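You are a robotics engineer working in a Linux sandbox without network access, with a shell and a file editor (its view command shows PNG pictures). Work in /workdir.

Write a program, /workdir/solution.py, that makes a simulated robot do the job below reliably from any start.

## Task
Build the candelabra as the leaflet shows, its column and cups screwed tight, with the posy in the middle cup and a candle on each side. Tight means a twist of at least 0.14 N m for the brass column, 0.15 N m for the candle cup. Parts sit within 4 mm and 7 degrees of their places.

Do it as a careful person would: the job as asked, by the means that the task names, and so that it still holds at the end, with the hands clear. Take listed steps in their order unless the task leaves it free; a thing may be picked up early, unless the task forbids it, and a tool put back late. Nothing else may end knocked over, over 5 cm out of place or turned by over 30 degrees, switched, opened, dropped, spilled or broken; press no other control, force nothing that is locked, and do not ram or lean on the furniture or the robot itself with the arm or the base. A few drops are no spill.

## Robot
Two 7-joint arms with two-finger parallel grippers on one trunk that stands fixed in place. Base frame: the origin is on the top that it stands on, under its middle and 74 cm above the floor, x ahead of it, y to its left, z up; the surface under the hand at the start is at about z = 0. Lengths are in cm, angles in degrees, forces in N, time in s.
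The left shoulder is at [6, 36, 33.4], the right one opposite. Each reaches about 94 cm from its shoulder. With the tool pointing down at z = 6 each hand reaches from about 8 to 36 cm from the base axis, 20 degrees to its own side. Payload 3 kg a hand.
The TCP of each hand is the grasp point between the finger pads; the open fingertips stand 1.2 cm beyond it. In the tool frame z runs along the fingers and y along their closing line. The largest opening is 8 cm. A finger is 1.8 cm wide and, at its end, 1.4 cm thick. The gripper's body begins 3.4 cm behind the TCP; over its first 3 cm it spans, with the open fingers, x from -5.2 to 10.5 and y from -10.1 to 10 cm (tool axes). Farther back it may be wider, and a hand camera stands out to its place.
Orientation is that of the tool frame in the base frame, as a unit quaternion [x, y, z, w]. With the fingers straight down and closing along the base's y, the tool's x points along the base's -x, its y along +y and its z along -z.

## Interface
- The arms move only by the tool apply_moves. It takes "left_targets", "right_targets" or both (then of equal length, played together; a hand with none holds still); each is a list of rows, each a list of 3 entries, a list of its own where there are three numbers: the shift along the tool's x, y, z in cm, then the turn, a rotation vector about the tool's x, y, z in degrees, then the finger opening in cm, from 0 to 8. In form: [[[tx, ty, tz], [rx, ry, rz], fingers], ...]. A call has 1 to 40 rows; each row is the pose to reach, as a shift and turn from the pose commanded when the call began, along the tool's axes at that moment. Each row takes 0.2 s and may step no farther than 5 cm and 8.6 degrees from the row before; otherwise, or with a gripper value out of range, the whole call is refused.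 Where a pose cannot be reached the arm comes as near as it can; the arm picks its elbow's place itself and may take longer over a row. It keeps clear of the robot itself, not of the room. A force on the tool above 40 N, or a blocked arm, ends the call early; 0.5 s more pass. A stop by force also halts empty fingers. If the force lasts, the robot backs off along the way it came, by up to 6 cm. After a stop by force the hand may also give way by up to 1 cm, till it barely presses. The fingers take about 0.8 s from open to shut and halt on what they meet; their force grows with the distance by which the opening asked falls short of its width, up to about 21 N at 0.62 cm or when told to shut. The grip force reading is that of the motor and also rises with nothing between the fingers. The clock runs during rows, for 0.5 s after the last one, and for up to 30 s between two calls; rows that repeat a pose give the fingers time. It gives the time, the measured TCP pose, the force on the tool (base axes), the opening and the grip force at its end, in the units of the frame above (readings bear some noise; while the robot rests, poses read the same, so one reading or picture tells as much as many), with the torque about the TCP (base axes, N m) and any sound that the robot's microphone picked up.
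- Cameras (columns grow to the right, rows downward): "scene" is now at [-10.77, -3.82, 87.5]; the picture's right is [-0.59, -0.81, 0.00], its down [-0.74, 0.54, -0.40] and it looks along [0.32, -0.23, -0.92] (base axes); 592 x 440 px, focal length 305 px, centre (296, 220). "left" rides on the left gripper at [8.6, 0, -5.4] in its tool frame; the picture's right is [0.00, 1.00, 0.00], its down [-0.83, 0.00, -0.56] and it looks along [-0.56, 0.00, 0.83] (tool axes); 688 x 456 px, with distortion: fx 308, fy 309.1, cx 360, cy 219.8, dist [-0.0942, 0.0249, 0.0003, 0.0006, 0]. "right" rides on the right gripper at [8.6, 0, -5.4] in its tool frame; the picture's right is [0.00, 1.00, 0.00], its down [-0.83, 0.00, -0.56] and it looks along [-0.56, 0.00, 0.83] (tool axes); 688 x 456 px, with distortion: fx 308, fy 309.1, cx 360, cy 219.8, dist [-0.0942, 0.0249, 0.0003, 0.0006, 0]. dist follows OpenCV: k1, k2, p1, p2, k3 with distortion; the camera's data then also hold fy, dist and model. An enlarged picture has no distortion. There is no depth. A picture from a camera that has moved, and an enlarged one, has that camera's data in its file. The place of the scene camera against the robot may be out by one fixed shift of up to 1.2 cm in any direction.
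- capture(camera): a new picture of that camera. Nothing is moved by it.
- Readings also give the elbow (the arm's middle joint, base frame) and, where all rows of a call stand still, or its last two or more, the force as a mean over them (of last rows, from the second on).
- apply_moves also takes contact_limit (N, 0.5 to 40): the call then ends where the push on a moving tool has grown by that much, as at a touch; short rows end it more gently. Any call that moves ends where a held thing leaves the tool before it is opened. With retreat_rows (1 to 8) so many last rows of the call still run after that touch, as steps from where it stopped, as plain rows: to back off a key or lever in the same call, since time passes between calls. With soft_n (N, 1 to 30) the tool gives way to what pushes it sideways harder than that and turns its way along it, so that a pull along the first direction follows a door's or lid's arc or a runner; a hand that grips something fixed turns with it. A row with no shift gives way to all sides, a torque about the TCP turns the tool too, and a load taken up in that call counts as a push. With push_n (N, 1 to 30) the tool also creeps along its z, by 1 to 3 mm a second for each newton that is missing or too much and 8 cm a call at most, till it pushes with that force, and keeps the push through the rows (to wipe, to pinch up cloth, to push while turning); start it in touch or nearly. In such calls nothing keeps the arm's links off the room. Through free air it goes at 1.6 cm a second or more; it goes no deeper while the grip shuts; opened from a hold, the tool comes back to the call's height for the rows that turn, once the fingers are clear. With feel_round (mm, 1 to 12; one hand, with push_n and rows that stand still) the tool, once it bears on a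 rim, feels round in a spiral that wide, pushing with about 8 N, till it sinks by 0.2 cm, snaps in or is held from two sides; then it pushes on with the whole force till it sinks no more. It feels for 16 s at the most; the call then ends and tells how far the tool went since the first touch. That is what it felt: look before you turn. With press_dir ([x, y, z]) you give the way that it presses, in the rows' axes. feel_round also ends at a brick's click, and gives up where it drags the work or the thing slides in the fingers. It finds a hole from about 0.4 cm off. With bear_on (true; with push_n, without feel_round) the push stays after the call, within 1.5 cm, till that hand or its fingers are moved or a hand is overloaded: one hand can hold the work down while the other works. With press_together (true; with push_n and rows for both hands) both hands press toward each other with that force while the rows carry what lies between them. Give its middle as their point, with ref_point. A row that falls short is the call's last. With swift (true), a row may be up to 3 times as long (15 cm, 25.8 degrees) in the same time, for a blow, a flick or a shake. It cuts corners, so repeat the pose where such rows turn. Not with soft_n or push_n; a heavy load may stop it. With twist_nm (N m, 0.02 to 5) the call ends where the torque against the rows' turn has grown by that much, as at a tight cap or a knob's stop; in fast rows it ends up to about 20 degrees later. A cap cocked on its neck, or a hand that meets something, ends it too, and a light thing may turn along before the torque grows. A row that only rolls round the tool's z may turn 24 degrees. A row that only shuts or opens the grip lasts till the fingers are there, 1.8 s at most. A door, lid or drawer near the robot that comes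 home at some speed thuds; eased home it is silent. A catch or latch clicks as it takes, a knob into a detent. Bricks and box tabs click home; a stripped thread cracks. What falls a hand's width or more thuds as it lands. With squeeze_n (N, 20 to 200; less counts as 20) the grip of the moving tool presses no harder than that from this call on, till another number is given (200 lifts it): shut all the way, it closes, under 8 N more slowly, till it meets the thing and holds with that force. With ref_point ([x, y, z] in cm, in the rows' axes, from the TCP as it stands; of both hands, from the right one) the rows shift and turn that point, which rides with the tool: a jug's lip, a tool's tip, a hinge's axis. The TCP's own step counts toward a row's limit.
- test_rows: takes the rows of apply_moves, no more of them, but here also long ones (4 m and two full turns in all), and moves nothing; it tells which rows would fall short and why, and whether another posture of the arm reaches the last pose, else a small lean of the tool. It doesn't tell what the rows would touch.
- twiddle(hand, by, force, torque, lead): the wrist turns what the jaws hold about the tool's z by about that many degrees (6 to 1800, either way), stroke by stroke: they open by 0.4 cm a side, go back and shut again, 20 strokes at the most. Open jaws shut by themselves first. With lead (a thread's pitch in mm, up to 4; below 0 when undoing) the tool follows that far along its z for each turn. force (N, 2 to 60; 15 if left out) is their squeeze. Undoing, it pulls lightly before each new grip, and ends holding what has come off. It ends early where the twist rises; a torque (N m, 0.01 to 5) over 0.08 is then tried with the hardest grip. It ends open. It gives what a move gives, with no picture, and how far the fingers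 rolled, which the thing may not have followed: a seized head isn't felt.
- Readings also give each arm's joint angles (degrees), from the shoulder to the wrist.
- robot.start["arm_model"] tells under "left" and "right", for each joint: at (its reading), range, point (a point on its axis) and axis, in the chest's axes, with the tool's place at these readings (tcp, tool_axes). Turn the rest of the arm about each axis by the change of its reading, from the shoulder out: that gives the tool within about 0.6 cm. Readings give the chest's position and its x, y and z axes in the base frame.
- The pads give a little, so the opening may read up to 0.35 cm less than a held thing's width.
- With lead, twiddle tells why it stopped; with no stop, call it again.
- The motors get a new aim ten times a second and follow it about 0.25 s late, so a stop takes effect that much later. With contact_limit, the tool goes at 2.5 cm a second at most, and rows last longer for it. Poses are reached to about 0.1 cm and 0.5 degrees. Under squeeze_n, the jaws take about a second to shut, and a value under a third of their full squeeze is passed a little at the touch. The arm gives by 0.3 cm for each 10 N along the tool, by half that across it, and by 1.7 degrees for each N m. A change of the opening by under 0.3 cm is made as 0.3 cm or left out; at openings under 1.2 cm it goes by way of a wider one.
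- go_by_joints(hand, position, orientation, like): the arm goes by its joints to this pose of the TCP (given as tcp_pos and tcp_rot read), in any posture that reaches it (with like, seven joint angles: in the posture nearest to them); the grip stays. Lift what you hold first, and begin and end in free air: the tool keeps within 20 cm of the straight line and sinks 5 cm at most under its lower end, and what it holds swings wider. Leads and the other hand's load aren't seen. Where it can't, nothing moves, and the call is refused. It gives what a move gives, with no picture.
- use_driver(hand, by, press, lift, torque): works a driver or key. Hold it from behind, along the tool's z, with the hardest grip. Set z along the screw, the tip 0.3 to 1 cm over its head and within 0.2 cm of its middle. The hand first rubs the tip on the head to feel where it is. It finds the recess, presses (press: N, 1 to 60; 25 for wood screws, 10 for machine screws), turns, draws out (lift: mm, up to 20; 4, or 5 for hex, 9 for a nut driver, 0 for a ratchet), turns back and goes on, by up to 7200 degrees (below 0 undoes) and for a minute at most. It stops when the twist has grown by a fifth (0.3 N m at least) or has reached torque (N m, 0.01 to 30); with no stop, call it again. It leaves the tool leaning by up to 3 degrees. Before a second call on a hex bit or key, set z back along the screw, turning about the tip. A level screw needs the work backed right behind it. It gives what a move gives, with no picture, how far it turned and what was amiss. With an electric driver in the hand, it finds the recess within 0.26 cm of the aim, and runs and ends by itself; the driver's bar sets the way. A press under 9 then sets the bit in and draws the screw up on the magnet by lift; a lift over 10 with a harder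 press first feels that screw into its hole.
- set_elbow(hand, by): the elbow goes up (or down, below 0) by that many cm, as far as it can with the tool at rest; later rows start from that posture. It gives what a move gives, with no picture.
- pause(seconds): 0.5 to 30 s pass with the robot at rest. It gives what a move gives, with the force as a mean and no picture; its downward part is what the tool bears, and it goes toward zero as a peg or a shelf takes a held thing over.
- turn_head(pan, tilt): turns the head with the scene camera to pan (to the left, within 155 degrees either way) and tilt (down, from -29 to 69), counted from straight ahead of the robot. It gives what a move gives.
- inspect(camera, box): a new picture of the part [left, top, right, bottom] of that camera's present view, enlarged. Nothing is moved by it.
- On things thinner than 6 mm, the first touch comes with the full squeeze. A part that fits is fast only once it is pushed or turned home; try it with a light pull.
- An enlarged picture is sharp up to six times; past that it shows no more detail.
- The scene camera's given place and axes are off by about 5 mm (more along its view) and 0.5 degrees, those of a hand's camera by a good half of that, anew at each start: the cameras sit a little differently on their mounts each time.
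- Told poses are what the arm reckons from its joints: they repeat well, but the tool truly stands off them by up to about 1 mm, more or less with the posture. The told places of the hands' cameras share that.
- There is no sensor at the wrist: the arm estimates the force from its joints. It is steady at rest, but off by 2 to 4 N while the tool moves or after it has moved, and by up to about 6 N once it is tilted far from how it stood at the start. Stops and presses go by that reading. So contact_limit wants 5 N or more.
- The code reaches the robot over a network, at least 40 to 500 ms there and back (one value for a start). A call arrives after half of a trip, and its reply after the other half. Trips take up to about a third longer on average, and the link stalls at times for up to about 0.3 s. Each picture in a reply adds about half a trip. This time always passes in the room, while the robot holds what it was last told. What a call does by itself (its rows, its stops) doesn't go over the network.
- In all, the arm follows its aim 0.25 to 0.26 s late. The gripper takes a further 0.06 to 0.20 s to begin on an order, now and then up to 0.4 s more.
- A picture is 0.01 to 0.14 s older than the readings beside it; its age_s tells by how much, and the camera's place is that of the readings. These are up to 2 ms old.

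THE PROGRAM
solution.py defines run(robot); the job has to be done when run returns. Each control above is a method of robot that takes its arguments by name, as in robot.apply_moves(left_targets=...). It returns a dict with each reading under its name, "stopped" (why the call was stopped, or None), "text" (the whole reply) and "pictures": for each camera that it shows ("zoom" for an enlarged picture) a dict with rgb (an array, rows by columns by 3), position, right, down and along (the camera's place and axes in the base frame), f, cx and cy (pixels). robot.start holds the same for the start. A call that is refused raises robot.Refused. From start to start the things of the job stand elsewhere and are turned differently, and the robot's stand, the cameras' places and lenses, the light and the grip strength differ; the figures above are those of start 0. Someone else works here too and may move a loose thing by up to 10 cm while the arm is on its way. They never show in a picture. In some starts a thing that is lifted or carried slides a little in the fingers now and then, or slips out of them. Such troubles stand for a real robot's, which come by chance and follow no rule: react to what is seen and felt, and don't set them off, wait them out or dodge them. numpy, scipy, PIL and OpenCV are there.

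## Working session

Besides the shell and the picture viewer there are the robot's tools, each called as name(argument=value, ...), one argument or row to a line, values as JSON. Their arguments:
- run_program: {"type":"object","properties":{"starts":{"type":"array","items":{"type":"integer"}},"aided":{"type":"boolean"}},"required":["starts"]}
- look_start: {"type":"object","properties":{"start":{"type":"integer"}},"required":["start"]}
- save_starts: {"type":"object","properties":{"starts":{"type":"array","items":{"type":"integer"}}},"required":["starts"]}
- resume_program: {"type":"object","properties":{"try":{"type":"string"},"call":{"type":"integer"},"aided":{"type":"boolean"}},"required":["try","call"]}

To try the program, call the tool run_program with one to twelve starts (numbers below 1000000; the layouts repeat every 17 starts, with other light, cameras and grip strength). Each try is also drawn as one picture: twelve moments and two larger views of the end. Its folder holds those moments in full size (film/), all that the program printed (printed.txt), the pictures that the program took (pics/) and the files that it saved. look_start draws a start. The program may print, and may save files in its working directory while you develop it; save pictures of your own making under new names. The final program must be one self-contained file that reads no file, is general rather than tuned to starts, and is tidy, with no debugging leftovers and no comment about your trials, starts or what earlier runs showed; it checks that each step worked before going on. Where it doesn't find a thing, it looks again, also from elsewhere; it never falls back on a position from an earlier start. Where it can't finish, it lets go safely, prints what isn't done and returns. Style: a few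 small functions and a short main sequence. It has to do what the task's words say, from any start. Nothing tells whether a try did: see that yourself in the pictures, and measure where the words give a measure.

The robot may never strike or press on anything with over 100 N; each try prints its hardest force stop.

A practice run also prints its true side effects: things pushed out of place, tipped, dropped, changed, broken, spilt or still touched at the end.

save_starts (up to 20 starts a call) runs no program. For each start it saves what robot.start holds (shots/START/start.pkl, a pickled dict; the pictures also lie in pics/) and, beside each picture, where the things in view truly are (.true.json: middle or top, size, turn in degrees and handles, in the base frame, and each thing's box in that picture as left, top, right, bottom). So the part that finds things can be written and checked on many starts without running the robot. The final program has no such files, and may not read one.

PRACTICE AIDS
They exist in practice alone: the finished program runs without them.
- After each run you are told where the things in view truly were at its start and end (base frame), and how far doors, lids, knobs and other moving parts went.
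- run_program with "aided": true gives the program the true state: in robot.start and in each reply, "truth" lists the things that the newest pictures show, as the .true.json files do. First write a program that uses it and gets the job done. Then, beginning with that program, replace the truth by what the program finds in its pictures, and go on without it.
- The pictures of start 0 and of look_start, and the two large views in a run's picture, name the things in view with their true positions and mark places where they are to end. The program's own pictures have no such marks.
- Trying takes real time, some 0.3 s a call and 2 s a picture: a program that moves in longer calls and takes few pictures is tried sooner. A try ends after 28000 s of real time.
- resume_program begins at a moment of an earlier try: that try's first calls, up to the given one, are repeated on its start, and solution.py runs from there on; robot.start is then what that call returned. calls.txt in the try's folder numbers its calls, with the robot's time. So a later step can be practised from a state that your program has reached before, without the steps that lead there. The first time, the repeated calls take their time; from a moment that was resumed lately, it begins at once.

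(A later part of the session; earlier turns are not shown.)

View /tmp/m.png

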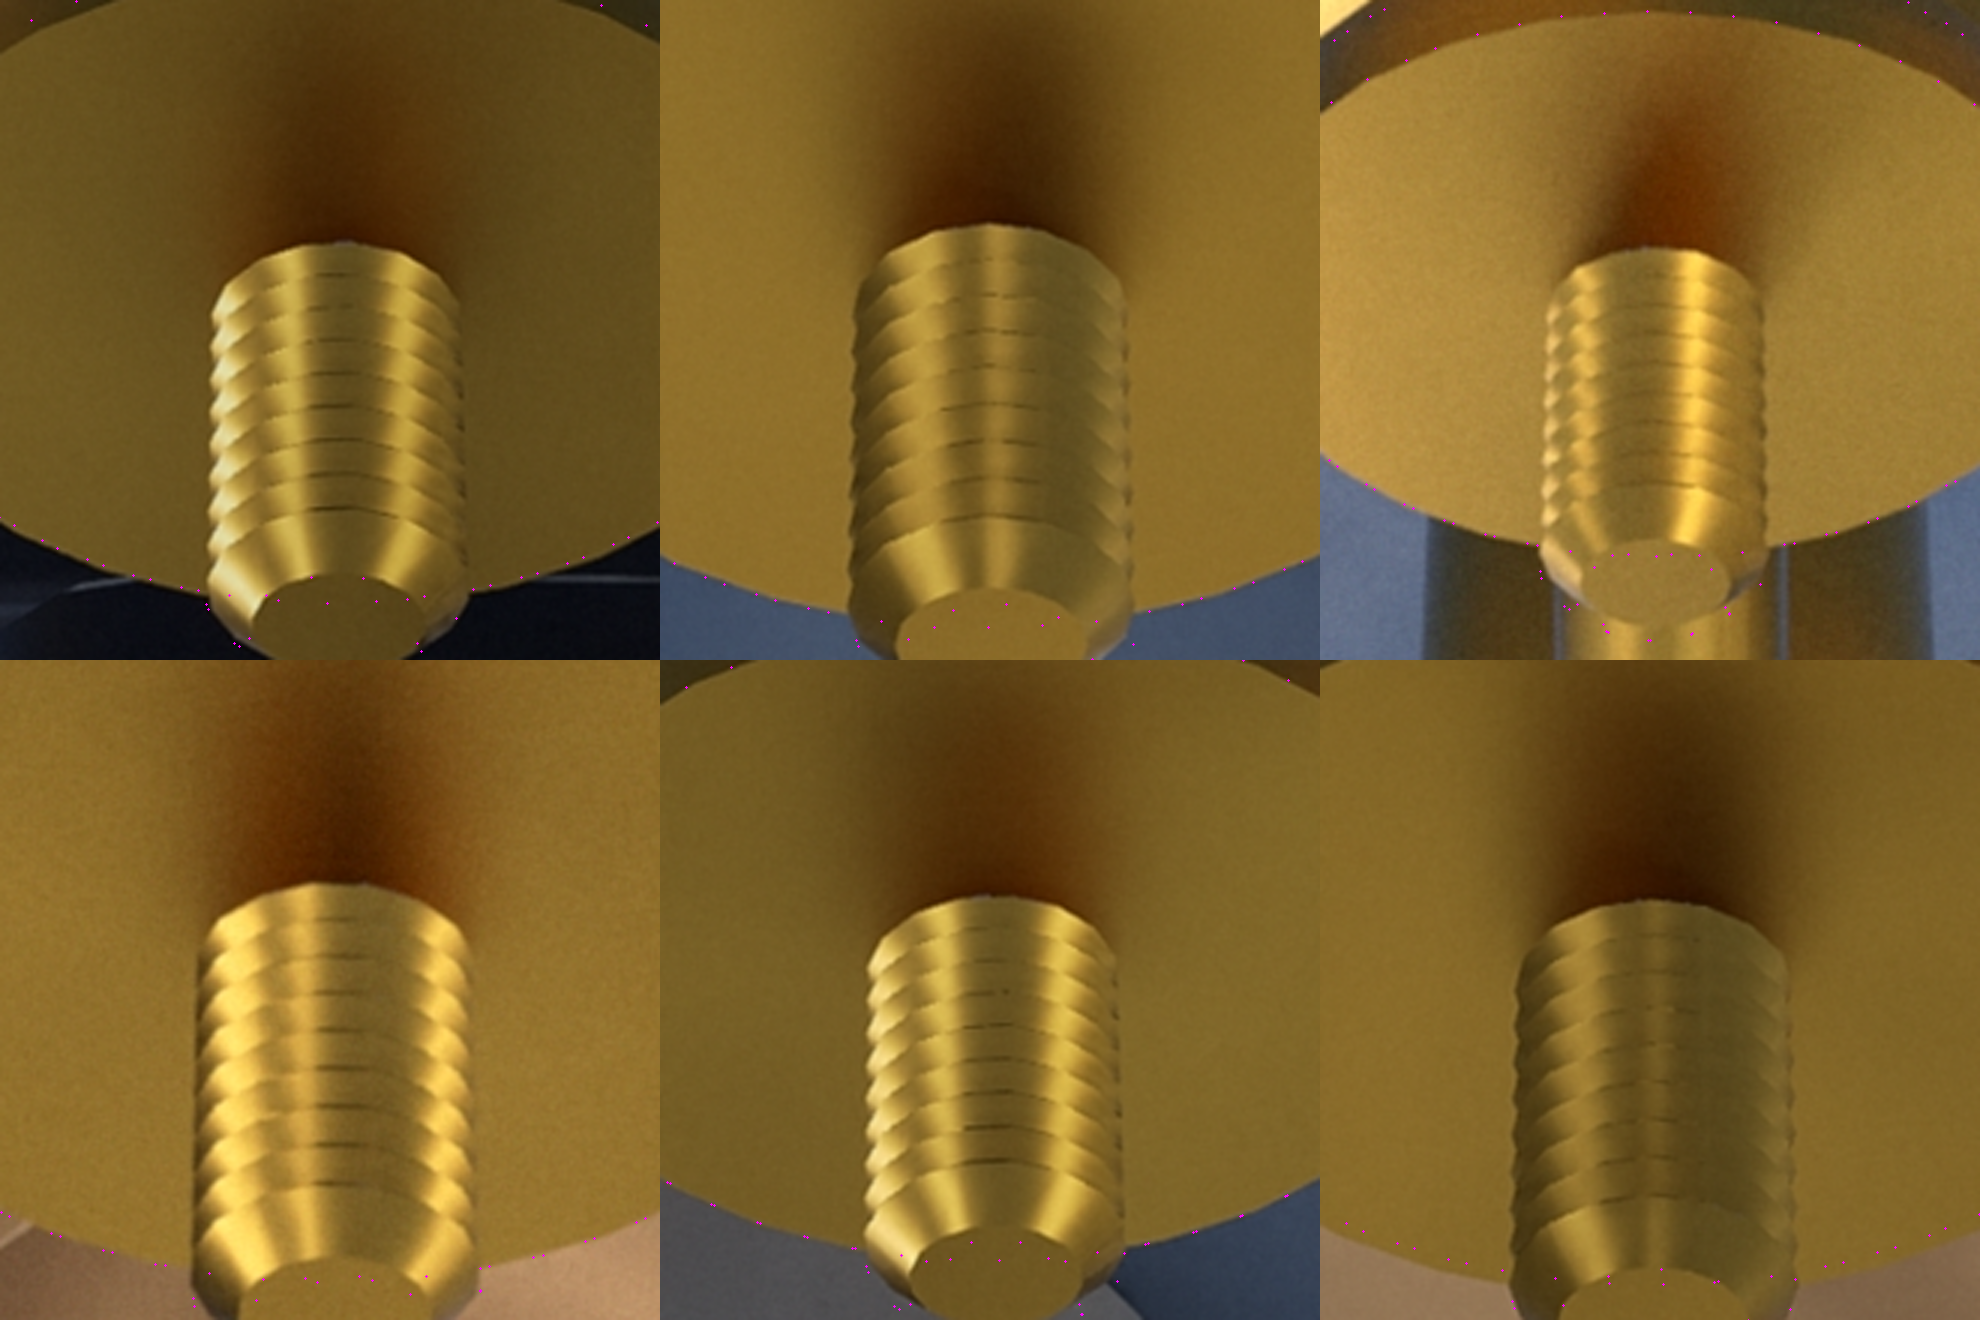

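```bash
cd /workdir && wc -l src/*.py dev/*.py && cat src/a_geom.py src/b_shapes.py
```

```text
    89 src/a_geom.py
   113 src/b_shapes.py
    91 src/c_arm.py
   226 src/d_see.py
   133 src/e_move.py
   175 src/f_plan.py
    50 src/g_look.py
   144 src/h_find.py
    63 src/i_scene.py
   260 src/j_grips.py
   228 src/k_work.py
    56 src/z_main.py
    38 dev/ba.py
    68 dev/base.py
  1680 dev/core.py
    19 dev/dtest.py
    54 dev/ex.py
    34 dev/fit0.py
    52 dev/hooks.py
    36 dev/kin.py
    27 dev/mock.py
    13 dev/mont.py
    20 dev/pics.py
    15 dev/prof.py
    15 dev/sv.py
    29 dev/svs.py
    29 dev/w1.py
    33 dev/why.py
  3790 total
"""Build the candelabra: column, branch, drip dishes, cups, posy and candles. Lengths in cm."""
import functools
import itertools
import math
from dataclasses import dataclass, replace

import cv2
import numpy as np
from scipy import ndimage
from scipy.optimize import least_squares
from scipy.spatial import cKDTree
from scipy.spatial.transform import Rotation

UP = np.array([0.0, 0.0, 1.0])
RANDOM = np.random.default_rng(0)


def trace(*words):  # DEV
    print(*words)  # DEV


class Failed(Exception):
    """A step did not work."""


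# ---------------------------------------------------------------- geometry

def norm(v):
    return np.linalg.norm(v, axis=-1)


def unit(v):
    return np.asarray(v, float) / np.maximum(norm(v), 1e-9)[..., None]


def shift(x=0.0, y=0.0, z=0.0):
    """Translation as a 4 x 4 matrix; arrays give an array of them."""
    T = np.tile(np.eye(4), np.shape(x + y + z) + (1, 1))
    T[..., 0, 3], T[..., 1, 3], T[..., 2, 3] = x, y, z
    return T


def turn(axis, degrees):
    """Rotation about x, y or z as a 4 x 4 matrix; an array of angles gives an array of them."""
    a = np.radians(degrees)
    i, j = {'x': (1, 2), 'y': (2, 0), 'z': (0, 1)}[axis]
    T = np.tile(np.eye(4), np.shape(a) + (1, 1))
    T[..., i, i] = T[..., j, j] = np.cos(a)
    T[..., j, i], T[..., i, j] = np.sin(a), -np.sin(a)
    return T


def nudge(x):
    """The pose for a shift x[:3] and a rotation vector x[3:6] in degrees."""
    T = shift(*x[:3])
    T[:3, :3] = Rotation.from_rotvec(x[3:6], degrees=True).as_matrix()
    return T


def between(A, B):
    """The six numbers that nudge pose A into pose B."""
    D = np.linalg.inv(A) @ B
    return np.r_[D[:3, 3], Rotation.from_matrix(D[:3, :3]).as_rotvec(degrees=True)]


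def carry(T, points):
    return points @ np.swapaxes(T[..., :3, :3], -1, -2) + T[..., None, :3, 3]


def angle(a, b):
    return math.degrees(math.acos(np.clip(unit(a) @ unit(b), -1, 1)))


def bearing(v):
    return math.degrees(math.atan2(v[1], v[0]))


def pointing(origin, z):
    """A pose at origin whose z axis is z, reached by the shortest turn."""
    axis = np.cross(UP, z) if angle(UP, z) < 179 else [1, 0, 0]
    return nudge(np.r_[origin, unit(axis) * angle(UP, z)])


def tool_down(heading, lean=0.0):
    """Fingers down, camera toward the heading; a positive lean raises the camera side."""
    return turn('z', heading) @ turn('x', 180) @ turn('y', lean)


inv = np.linalg.inv


# ---------------------------------------------------------------- the parts' shapes (z up from the underside)

def circle(radius, z, n=40):
    a = np.arange(n) * 2 * np.pi / n
    return np.column_stack([radius * np.cos(a), radius * np.sin(a), np.full(n, z)])


def lathe(profile, x=0.0):
    """Convex pieces of a turned body, from (radius, z) pairs."""
    return [np.vstack([circle(*a), circle(*b)]) + (x, 0, 0) for a, b in zip(profile, profile[1:]) if a[1] != b[1]]


def tube(path, radius):
    """Convex pieces of a bent rod, from (x, z) pairs."""
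    ends = np.insert(np.array(path, float), 1, 0, axis=1)
    return [carry(pointing(a, b - a), lathe([(radius, -0.08), (radius, norm(b - a) + 0.08)])[0])
            for a, b in zip(ends, ends[1:])]


def block(length, width, height):
    """The one convex piece of a block."""
    corners = np.array([(-1, -1), (1, -1), (1, 1), (-1, 1)]) * [length / 2, width / 2]
    loop = np.vstack([np.linspace(a, b, 48, endpoint=False) for a, b in zip(corners, np.roll(corners, -1, 0))])
    return [np.vstack([np.insert(loop, 2, z, axis=1) for z in (0, height)])]


def thinned(points, cell):
    return points[np.unique(np.round(points / cell), axis=0, return_index=True)[1]]


def filled(pieces):
    """Points that fill convex pieces, those on the surface first."""
    loops = [a + (b - a) * t for piece in pieces for a, b in [np.split(piece, 2)]
             for t in np.linspace(0, 1, 2 + int(norm(b[0] - a[0]) / 0.4))]
    inner = [loop.mean(0) + (loop - loop.mean(0)) * t for loop in loops
             for t in np.arange(0, 1, 0.4 / norm(loop - loop.mean(0)).max())]
    return thinned(np.vstack(loops + inner), 0.35)


@dataclass(eq=False)
class Shape:
    name: str
    colour: str
    pieces: list  # convex point sets
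    rings: list  # sharp circular edges: (x, radius, z, the way that their face looks along z)
    rests: list  # how it may be found: (tilt, height of what it rests on)
    lying: float = None  # its tilt when it is laid down
    round: bool = True
    blooms: list = ()  # pieces that only take up room

    def __post_init__(self):
        self.body, self.cloud = filled(self.pieces), filled([*self.pieces, *self.blooms])
        self.height = self.cloud[:, 2].max()

    def rested(self, tilt, level=0.0):
        """Its pose at rest, with its middle over the origin."""
        pose = turn('x', tilt) @ shift(z=-self.height / 2)
        return shift(z=level - carry(pose, self.cloud)[:, 2].min()) @ pose


@dataclass(eq=False)
class Thing:
    shape: Shape
    pose: np.ndarray

    @property
    def cloud(self):
        return carry(self.pose, self.shape.cloud)

    @property
    def middle(self):
        return (self.pose @ shift(z=self.shape.height / 2))[:3, 3]

    @property
    def tilt(self):
        return angle(self.pose[:3, 2], UP)

    @property
    def pieces(self):
        return [carry(self.pose, piece) for piece in [*self.shape.pieces, *self.shape.blooms]]


ARM_X, SEAT_Z, PEG, BOSS_Z, CUP_FLOOR = 8.8, 6.1, 2.1, 2.6, 1.3
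BEND = [(0.8, 4.1), (3.1, 4.45), (6.25, 2.9), (8.1, 3.1), (8.7, 3.7), (ARM_X, 4.9)]
SEAT = [(0.6, 4.9), (1.2, 5.85), (1.2, SEAT_Z), (0.3, SEAT_Z), (0.3, 6.9), (0.22, 7.0)]
HUB = [(0.6, 0), (0.8, 0.2), (0.8, PEG), (1.25, PEG), (1.25, 2.6), (0.9, 2.9), (0.9, 5.5)] + SEAT[1:]
STUDS = (0.0, -ARM_X, ARM_X)

FOOT = Shape('foot', 'brass', lathe([(5.6, 0), (5.6, 0.62), (5.5, 0.8), (1.5, 2.0), (1.5, BOSS_Z), (0.4, BOSS_Z),
                                     (0.4, 3.3), (0.3, 3.4)]),
             [(0, 5.53, 0.77, 1), (0, 1.5, BOSS_Z, 1), (0, 0.3, 3.4, 1)], [(0, 0)])
COLUMN = Shape('column', 'brass', lathe([(1.5, 0), (1.5, 0.5), (1.05, 1.0), (0.95, 1.4), (1.2, 2.8), (0.95, 4.2),
                                         (1.3, 4.8), (1.3, 7.0)]),
               [(0, 1.3, 7.0, 1), (0, 0.95, 7.0, 1), (0, 1.5, 0, -1)], [(92, 0), (0, 0), (180, 0), (92, 0.8)], 92)
BRANCH = Shape('branch', 'brass', lathe(HUB) + lathe(SEAT, -ARM_X) + lathe(SEAT, ARM_X) + tube(BEND, 0.42)
               + tube([(-x, z) for x, z in BEND], 0.42),
               [(x, r, z, 1) for x in STUDS for r, z in ((1.2, SEAT_Z), (0.22, 7.0))],
               [(0, 0), (0, 0.9), (92, 0)], 92, round=False)
DISH = Shape('dish', 'brass', lathe([(1.2, 0), (2.6, 0.45), (2.6, 1.1)]),
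             [(0, 2.6, 1.1, 1), (0, 2.44, 1.1, 1), (0, 0.36, 0.25, 1), (0, 1.2, 0, -1), (0, 0.36, 0, -1)],
             [(0, 1.6), (0, 0), (0, 0.8), (0, 3), (180, 0), (180, 0.8)], 80)
CUP = Shape('cup', 'brass', lathe([(1.1, 0), (1.1, 0.5), (1.45, 1.1), (1.45, 3.4)]),
            [(0, 1.45, 3.4, 1), (0, 1.2, 3.4, 1), (0, 1.1, 0, -1)], [(0, 0), (0, 0.8), (90, 0), (90, 0.8), (180, 0)], 90)
CANDLE = Shape('candle', 'wax', lathe([(0.9, 0), (1.05, 0.2), (1.05, 10.6), (0.3, 12.0)]), [],
               [(0, 0.8), (0, 0), (90, 0), (90, 0.8)], 90)
POSY = Shape('posy', 'flower', lathe([(0.85, 0), (1.05, 0.25), (1.05, 5.0)]), [], [(78, 0), (0, 0), (0, 0.8)], 78,
             blooms=lathe([(1.0, 5.0), (1.4, 6.0), (2.3, 6.3), (2.45, 7.6), (1.0, 9.4)]))
SEAT_TOP = Shape('seat', 'brass', lathe(SEAT), [(0, 1.2, SEAT_Z, 1), (0, 0.22, 7.0, 1)], [])
STANDS = [Shape(name, 'wood', block(*size), [], [(0, 0)], round=False) for name, size in (
    ('board', (12.4, 19.6, 0.8)), ('candle block', (6, 19, 3)), ('branch holder', (12, 5.6, 3)))]
KIT = [FOOT, BRANCH, DISH, DISH, DISH, COLUMN, CUP, CUP, CUP, CANDLE, CANDLE, POSY]
```

```bash
cd /workdir && cat src/c_arm.py src/d_see.py
```

```text
# ---------------------------------------------------------------- the arms' model

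def hand_balls(gap):
    """Balls (x, y, z, radius) in the tool frame that fill the gripper."""
    fingers = [(x, s * (gap / 2 + y), z, r) for s in (-1, 1) for x, y, z, r in (
        (-0.3, 0.7, 0.4, 0.7), (0.3, 0.7, 0.4, 0.7), (-0.3, 0.7, -0.4, 0.7), (0.3, 0.7, -0.4, 0.7),
        (0, 1.5, -1.6, 1.0), (0, 1.8, -2.9, 1.2))]
    fingers += [(x, s * (gap / 2 + y), 0.9, 0.15) for s in (-1, 1) for x in (-0.75, 0.75) for y in (0.15, 1.1)]
    palm = [(0, y, -5.7, 2.3) for y in np.linspace(-8.2, 8.2, 9)]
    back = [(0, y, -8.3, 2.7) for y in np.linspace(-7.6, 7.6, 5)]
    fittings = [(8.9, y, -6.6, 2.2) for y in (-0.7, 0.7)] + [(5.5, 0, -8.2, 1.5)]
    fittings += [(-4.1, y, z, 1.6) for y in (-1, 1) for z in (-5.4, -7.7)]
    wrist = [(0, 0, z, 5.0) for z in (-14.5, -19.5, -24.5)]
    return np.array(fingers + palm + back + fittings + wrist, float)


class Chain:
    """Forward and closed-form inverse kinematics of one arm, with the sizes that the robot tells."""

    RADII = np.array([6.5, 6.5, 6.0, 6.0, 5.8, 5.2, 4.2, 4.2, 5.0, 5.2])

    def __init__(self, start, name):
        model = start['arm_model'][name]
        p = np.array(model['point'])
        self.shoulder = p[1] @ np.array(start['chest axes']) + start['chest position']
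        self.sign = np.array([np.sign(model['axis'][0][2]), 1] * 4)[:7]
        self.low, self.high = np.sort(np.array(model['range']) * self.sign[:, None], axis=1).T
        crank = norm(p[3] - p[2])
        self.upper = np.array([crank, 0, norm(p[2] - p[1])])
        self.fore = np.array([-crank, 0, math.sqrt(norm(p[4] - p[3]) ** 2 - crank ** 2)])
        x, y, z = (model['tcp'] - p[5]) @ np.array(model['tool_axes']).T
        self.tip = shift(-math.hypot(x, y), 0, z)

    def frames(self, q):
        """Poses of the upper arm, the forearm (at the wrist) and the tool."""
        q = np.moveaxis(q, -1, 0)
        upper = shift(*self.shoulder) @ turn('z', q[0]) @ turn('y', q[1]) @ turn('z', q[2])
        fore = upper @ shift(*self.upper) @ turn('y', q[3]) @ shift(*self.fore) @ turn('z', q[4])
        return upper, fore, fore @ turn('y', q[5]) @ self.tip @ turn('z', q[6])

    def balls(self, q):
        """Middles of the balls (RADII) that fill the links from the upper arm to the wrist."""
        upper, fore, _ = self.frames(q)
        a = np.array([(0, 0, 14), (0, 0, 24), self.upper + (0, 5, 0), self.upper - (0, 5, 0)])
        b = np.array([(0, 0, -32), (0, 0, -24), (0, 5, -16), (0, 8, -8), (0, 7.5, 0), (0, 0, 0)])
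        return np.concatenate([carry(upper, a), carry(fore, b)], axis=-2)

    def solve(self, poses, step=5.0):
        """All postures for the poses, over a sweep of the last joint: (index of the pose, joints)."""
        sweep = np.arange(self.low[6] + 4, self.high[6] - 3, step)
        index, q7 = np.repeat(np.arange(len(poses)), len(sweep)), np.tile(sweep, len(poses))
        wrist = poses[index] @ turn('z', -q7) @ inv(self.tip)
        reach, y6 = wrist[:, :3, 3] - self.shoulder, wrist[:, :3, 1]
        a, b, u = norm(self.upper), norm(self.fore), unit(reach)
        bend = (norm(reach) ** 2 - a * a - b * b) / (2 * a * b)
        q4 = np.degrees(np.arccos(bend.clip(-1, 1))) + bearing(self.upper[[2, 0]]) - bearing(self.fore[[2, 0]])
        v = self.upper + turn('y', q4)[:, :3, :3] @ self.fore
        droop = np.degrees(np.arctan2(v[:, 0], v[:, 2]))
        along = (u * y6).sum(1)
        side = y6 - along[:, None] * u
        c = -along / np.tan(np.radians(q4 - droop)) / np.maximum(norm(side), 1e-9)
        k = np.flatnonzero((abs(bend) < 1) & (abs(c) < 1))
        k, way = np.tile(k, 2), np.repeat([1, -1], len(k))
        e = c[k, None] * unit(side[k]) + (way * np.sqrt(1 - c[k] ** 2))[:, None] * np.cross(u[k], unit(side[k]))
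        R = np.stack([e, np.cross(u[k], e), u[k]], -1) @ turn('y', -droop[k])[:, :3, :3]
        W = np.swapaxes(R @ turn('y', q4[k])[:, :3, :3], 1, 2) @ wrist[k, :3, :3]
        q = np.degrees([np.arctan2(R[:, 1, 2], R[:, 0, 2]), np.arccos(R[:, 2, 2].clip(-1, 1)),
                        np.arctan2(R[:, 2, 1], -R[:, 2, 0]), np.radians(q4[k]), np.arctan2(-W[:, 0, 1], W[:, 1, 1]),
                        np.arctan2(-W[:, 2, 0], W[:, 2, 2]), np.radians(q7[k])]).T
        flipped = q * [1, -1, 1, 1, 1, 1, 1] - np.sign(q) * [180, 0, 180, 0, 0, 0, 0]
        q, index = np.vstack([q, flipped]), np.tile(index[k], 2)
        good = self.slack(q).min(1) > 1.5
        return index[good], q[good]

    def slack(self, q):
        return np.minimum(q - self.low, self.high - q)

    def follow(self, q, poses):
        """The joints that reach the poses from postures q by the least motion, and how far they miss."""
        for _ in range(7):
            tools = self.frames(q[:, None] + np.vstack([np.zeros(7), 0.1 * np.eye(7)]))[2]
            rows = (tools[..., :3, :] * [20, 20, 20, 1]).reshape(len(q), 8, 12)
            miss = (poses[:, :3] * [20, 20, 20, 1]).reshape(-1, 12) - rows[:, 0]
            J = (rows[:, 1:] - rows[:, :1]) / 0.1
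            damping = 1e-4 + 0.3 * np.exp(-self.slack(q) / 1.5)
            normal = J @ np.swapaxes(J, 1, 2) + damping[..., None] * np.eye(7)
            q = q + np.linalg.solve(normal, J @ miss[..., None])[..., 0].clip(-15, 15)
            q = q.clip(self.low + 0.5, self.high - 0.5)
        return q, norm(miss)


# ---------------------------------------------------------------- pictures

def ramp(v, low, high):
    return np.clip((v - low) / (high - low), 0, 1)


class Picture:
    """A picture with its camera's pose and lens; covered marks what the robot itself hides."""

    def __init__(self, data, pose, cast=(0.0, 0.0)):
        self.pose, self.rgb = pose, np.asarray(data['rgb'], np.float32)
        self.focal = np.array([data['f'], data.get('fy', data['f'])])
        self.middle = np.array([data['cx'], data['cy']])
        self.dist = np.array(data.get('dist', np.zeros(5)), float)
        self.size = np.array(self.rgb.shape[1::-1])
        self.covered = np.zeros(self.rgb.shape[:2], np.uint8)
        log = np.log(cv2.GaussianBlur(self.rgb, (0, 0), 0.6) + 6)
        self.red, self.yellow = log[..., 0] - log[..., 1] - cast[0], log[..., 1] - log[..., 2] - cast[1]

    @functools.lru_cache(maxsize=80)
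    def likeness(self, colour):
        """From 0 to 1: how much each pixel has the colour."""
        a, b = self.red, self.yellow
        if colour == 'brass':
            return ramp(b - 1.5 * a, 0.08, 0.25) * ramp(a, -0.06, 0.02)
        if colour == 'tape':
            return ramp(-a, 0.08, 0.16) * ramp(b, 0.1, 0.3)
        if colour == 'wax':
            return ramp(a - 0.5 * b, 0.2, 0.32) * ramp(b - 0.4 * a, -0.05, 0.08)
        if colour == 'wood':
            bare = ramp(a + b, 0.3, 0.45) * ramp(-abs(b - 1.5 * a + 0.02), -0.15, -0.09)
            return np.minimum(bare + 0.7 * self.likeness('brass') + 0.7 * self.likeness('wax'), 1)
        if colour == 'flower':
            others = self.likeness('table') + self.likeness('wood') + self.likeness('brass') + self.likeness('wax')
            return cv2.morphologyEx(1 - np.minimum(others, 1), cv2.MORPH_OPEN, np.ones((3, 3)))
        return ramp(-a - b, 0.1, 0.18) * ramp(-a, -0.08, 0)

    def depth(self, points):
        return (points - self.pose[:3, 3]) @ self.pose[:3, 2]

    def project(self, points):
        p = (points - self.pose[:3, 3]) @ self.pose[:3, :3]
        xy = p[..., :2] / np.maximum(p[..., 2:], 0.5)
        r = np.minimum((xy * xy).sum(-1, keepdims=True), 3.0)
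        k1, k2, p1, p2 = self.dist[:4]
        xy = xy * (1 + k1 * r + k2 * r * r + 2 * (xy @ [p2, p1])[..., None].clip(-0.01, 0.01)) + r * [p2, p1]
        return xy * self.focal + self.middle

    def ray(self, pixels):
        K = np.array([[self.focal[0], 0, self.middle[0]], [0, self.focal[1], self.middle[1]], [0, 0, 1]])
        xy = cv2.undistortPoints(np.array(pixels, float).reshape(-1, 1, 2), K, self.dist)[:, 0]
        return np.column_stack([xy, np.ones(len(xy))]) @ self.pose[:3, :3].T

    def on_level(self, pixels, z):
        rays = self.ray(pixels)
        return self.pose[:3, 3] + rays * ((z - self.pose[2, 3]) / np.minimum(rays[:, 2], -0.02))[:, None]

    def shows(self, pixels, border=2):
        inside = ((pixels >= border) & (pixels < self.size - border - 1)).all(-1)
        return inside & (lookup(self.covered, pixels) == 0)

    def paint(self, pieces, mask=None):
        mask = np.zeros_like(self.covered) if mask is None else mask
        for piece in pieces:
            hull = cv2.convexHull(np.round(self.project(piece).clip(-2e4, 2e4) * 16).astype(np.int32))
            cv2.fillConvexPoly(mask, hull, 1, shift=4)
        return mask


def lookup(image, pixels):
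    u = np.round(pixels).astype(int)
    return image[u[..., 1].clip(0, image.shape[0] - 1), u[..., 0].clip(0, image.shape[1] - 1)]


def sample(image, pixels):
    u = pixels.astype(np.float32)
    return cv2.remap(image, u[..., 0], u[..., 1], cv2.INTER_LINEAR, borderMode=cv2.BORDER_REPLICATE)


def edges_of(shape, pose, picture):
    """Points of the shape's outline and of its facing rings, with their normals in the picture."""
    pieces = [carry(pose, piece) for piece in shape.pieces]
    mask, step = picture.paint(pieces), 0.15 * picture.focal[0] / picture.depth(pose[:3, 3]) + 1
    points, normals = [], []

    def walk(loop):
        d = np.diff(picture.project(loop), axis=0)
        length = np.r_[0, np.cumsum(norm(d) + 1e-6)]
        s = np.arange(step / 2, length[-1], step)
        k = np.searchsorted(length, s) - 1
        t = ((s - length[k]) / (length[k + 1] - length[k]))[:, None]
        return loop[k] * (1 - t) + loop[k + 1] * t, unit(d[k, ::-1] * [1, -1])

    for piece in pieces:
        hull = cv2.convexHull(picture.project(piece).astype(np.float32), returnPoints=False)[:, 0]
        p, n = walk(piece[np.append(hull, hull[0])])
        outside = lookup(mask, picture.project(p) + 2.5 * n) == 0
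        points.append(p[outside])
        normals.append(n[outside])
    eye = carry(inv(pose), picture.pose[None, :3, 3])[0]
    for x, radius, z, facing in shape.rings:
        if unit(eye - (x, 0, z))[2] * facing > 0.2:
            loop = carry(pose, circle(radius, z) + (x, 0, 0))
            p, n = walk(np.vstack([loop, loop[:1]]))
            points.append(p)
            normals.append(n)
    points, normals = np.vstack(points), np.vstack(normals)
    u, blooms = picture.project(points), picture.paint([carry(pose, piece * [1.2, 1.2, 1]) for piece in shape.blooms])
    seen = picture.shows(u, 4) & (lookup(blooms, u) == 0)
    return points[seen], normals[seen]


def edge_strength(picture, pixels, normals, offsets):
    """How sharply the colour changes across each edge point, at the offsets (pixels) along its normal."""
    lines = pixels[:, None] + offsets[..., None] * normals[:, None]
    along = normals[:, None, ::-1] * [1, -1]
    across = 0.8 * normals[:, None]
    change = sum(sample(picture.rgb, lines + t * along + across) - sample(picture.rgb, lines + t * along - across)
                 for t in (-1.5, 0, 1.5)) / 3
    return norm(change) / (sample(picture.rgb, lines).mean(-1) + 40)


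def align(views, spread, reach):
    """The change of some parameters that lays model edges on picture edges, and the share of them that fit.

    views: (picture, pixels, normals, pixels per cm, d(offset along the normal) / d(parameter)).
    spread: how far each parameter may be out. reach: how far (cm) the edges are searched.
    """
    t = np.linspace(-reach, reach, 81)
    strength = np.vstack([edge_strength(picture, u, n, scale[:, None] * t) for picture, u, n, scale, _ in views])
    J = np.vstack([slope / scale[:, None] for _, _, _, scale, slope in views]) * spread
    pixel = 1 / np.concatenate([view[3] for view in views])
    rows, worth = np.arange(len(J)), strength / (strength + 0.15)
    worth = worth - worth.mean(1, keepdims=True)
    x, random = np.zeros(len(spread)), np.random.default_rng(0)
    for width in (1.0, 0.5, 0.25, 0.12):
        smooth = ndimage.gaussian_filter1d(worth, 2.5 * width, axis=1)
        tries = np.vstack([x, x + width * random.uniform(-2, 2, (500, len(x)))])
        score = smooth[rows, np.round((tries @ J.T / reach + 1) * 40).astype(int).clip(0, 80)].mean(1)
        x = tries[np.argmax(score - 0.002 * (tries ** 2).sum(1))]
    for width in (3.0, 2.0, 1.5):
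        gate = width * np.maximum(pixel, 0.015)
        k = np.argmax(strength * np.exp(-0.5 * ((t - (J @ x)[:, None]) / gate[:, None]) ** 2), axis=1).clip(3, 77)
        for _ in range(2):
            k = k + np.argmax(strength[rows[:, None], k[:, None] + [-1, 0, 1]], axis=1) - 1
        a, b, c = strength[rows[:, None], k[:, None] + [-1, 0, 1]].T
        found = t[k] + (t[1] - t[0]) * (0.5 * (a - c) / np.minimum(a - 2 * b + c, -1e-6)).clip(-1, 1)
        for _ in range(3):
            weight = ramp(b, 0.04, 0.25) / (1 + (2 * (found - J @ x) / gate) ** 2) ** 2 / (2 * gate) ** 2
            x = np.linalg.solve((J.T * weight) @ J + np.eye(len(x)), (J.T * weight) @ found)
    return x * spread, np.mean((abs(found - J @ x) < gate) & (b > 0.08))


def linearise(picture, points, normals, moved, count):
    """One entry of align's views; moved(x) gives the points after the parameters changed by x."""
    u = picture.project(points)
    slope = [((picture.project(moved(0.01 * e)) - u) * normals).sum(1) / 0.01 for e in np.eye(count)]
    return picture, u, normals, picture.focal[0] / picture.depth(points), np.column_stack(slope)


def refine(shape, pose, pictures, spread, axes=np.eye(4), reach=0.5):
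    """Fit the shape's pose to the pictures' edges. spread: likely error along and about the given axes."""
    quality = 0.0
    for share in (1.0, 0.4):
        pivot = axes.copy()
        pivot[:3, 3] = (pose @ shift(z=shape.body[:, 2].max() / 2))[:3, 3]
        views = []
        for picture in pictures:
            points, normals = edges_of(shape, pose, picture)
            if len(points) > 15:
                views.append(linearise(picture, points, normals,
                                       lambda x: carry(pivot @ nudge(x) @ inv(pivot), points), 6))
        if not views:
            return pose, 0.0
        x, quality = align(views, share * np.array(spread, float), share * reach)
        pose = pivot @ nudge(x) @ inv(pivot) @ pose
    return pose, quality


MOUNT = shift(8.6, 0, -5.4) @ turn('y', -34.2) @ turn('z', 90)


def finger_pieces(gap):
    """Convex pieces, in the tool frame, that cover the fingers."""
    def slab(z, x, inner, outer, s):
        return [(a, s * (gap / 2 + y), z) for a in (-x, x) for y in (inner, outer)]
    return [np.array(slab(*a, s) + slab(*b, s)) for s in (-1, 1) for a, b in (
        ((1.3, 0.98, -0.1, 1.5), (-0.7, 0.98, -0.1, 1.6)), ((-0.5, 1.0, 0.7, 1.7), (-3.6, 1.2, 0.5, 2.8)))]


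def pad_edges(gap):
    """Lines in the tool frame where the dark finger pads end: (point, direction along the line)."""
    t = np.linspace(0, 1, 14)[:, None]
    lines = [((0.88, 0.93, -0.5), (0.88, 0.93, 0.8)), ((-0.7, 0.81, -0.59), (0.7, 0.81, -0.59)),
             ((0.88, 0.15, 0.95), (0.88, 0.8, 0.95)), ((-0.88, 0.15, -0.59), (-0.88, 0.7, -0.59))]
    ends = np.array([(np.array(line) + (0, gap / 2, 0)) * (1, s, 1) for line in lines for s in (-1, 1)])
    return np.vstack([a + t * (b - a) for a, b in ends]), np.repeat(ends[:, 1] - ends[:, 0], len(t), axis=0)


def true_mount(pictures, gap):
    """Where a hand camera really sits in the tool frame, from its pictures of the finger pads."""
    points, directions = pad_edges(gap)
    dark = np.array([(x, s * (gap / 2 + y), z) for s in (-1, 1) for y in (0.15, 0.7)
                     for x, z in ((0.88, 0.7), (0.88, 0.1), (0.6, -0.59), (-0.5, -0.59))])
    light = np.array([(x, s * (gap / 2 + y), z) for s in (-1, 1) for x, y, z in (
        (0.88, 1.15, 0.7), (0.88, 1.15, 0.1), (0.88, 1.15, -0.5), (0.5, 1.0, -0.8), (-0.5, 1.0, -0.8))])
    steps = np.array(list(itertools.product(*[np.arange(-r, r, 0.06) for r in (0.9, 0.9, 1.4)])))
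    first = pictures[0]
    first.pose = MOUNT
    grey, moves = np.log(first.rgb.mean(2) + 10), steps[:, None] @ MOUNT[:3, :3].T
    score = sum(sign * lookup(grey, first.project(p - moves)).mean(1) for sign, p in ((1, light), (-1, dark)))
    mount, quality = MOUNT @ shift(*steps[np.argmax(score - 0.01 * norm(steps))]), 0.0
    for reach in (0.3, 0.1):
        views = []
        for picture in pictures:
            picture.pose = mount
            u = picture.project(points)
            seen = picture.shows(u)
            normals = unit((picture.project(points + 0.01 * directions) - u)[:, ::-1] * [1, -1])
            views.append(linearise(picture, points[seen], normals[seen],
                                   lambda x: carry(mount @ inv(nudge(x)) @ inv(mount), points[seen]), 6))
        x, quality = align(views, np.array([reach / 3] * 3 + [0.25] * 3), reach)
        mount = mount @ nudge(x)
    return mount, quality
```

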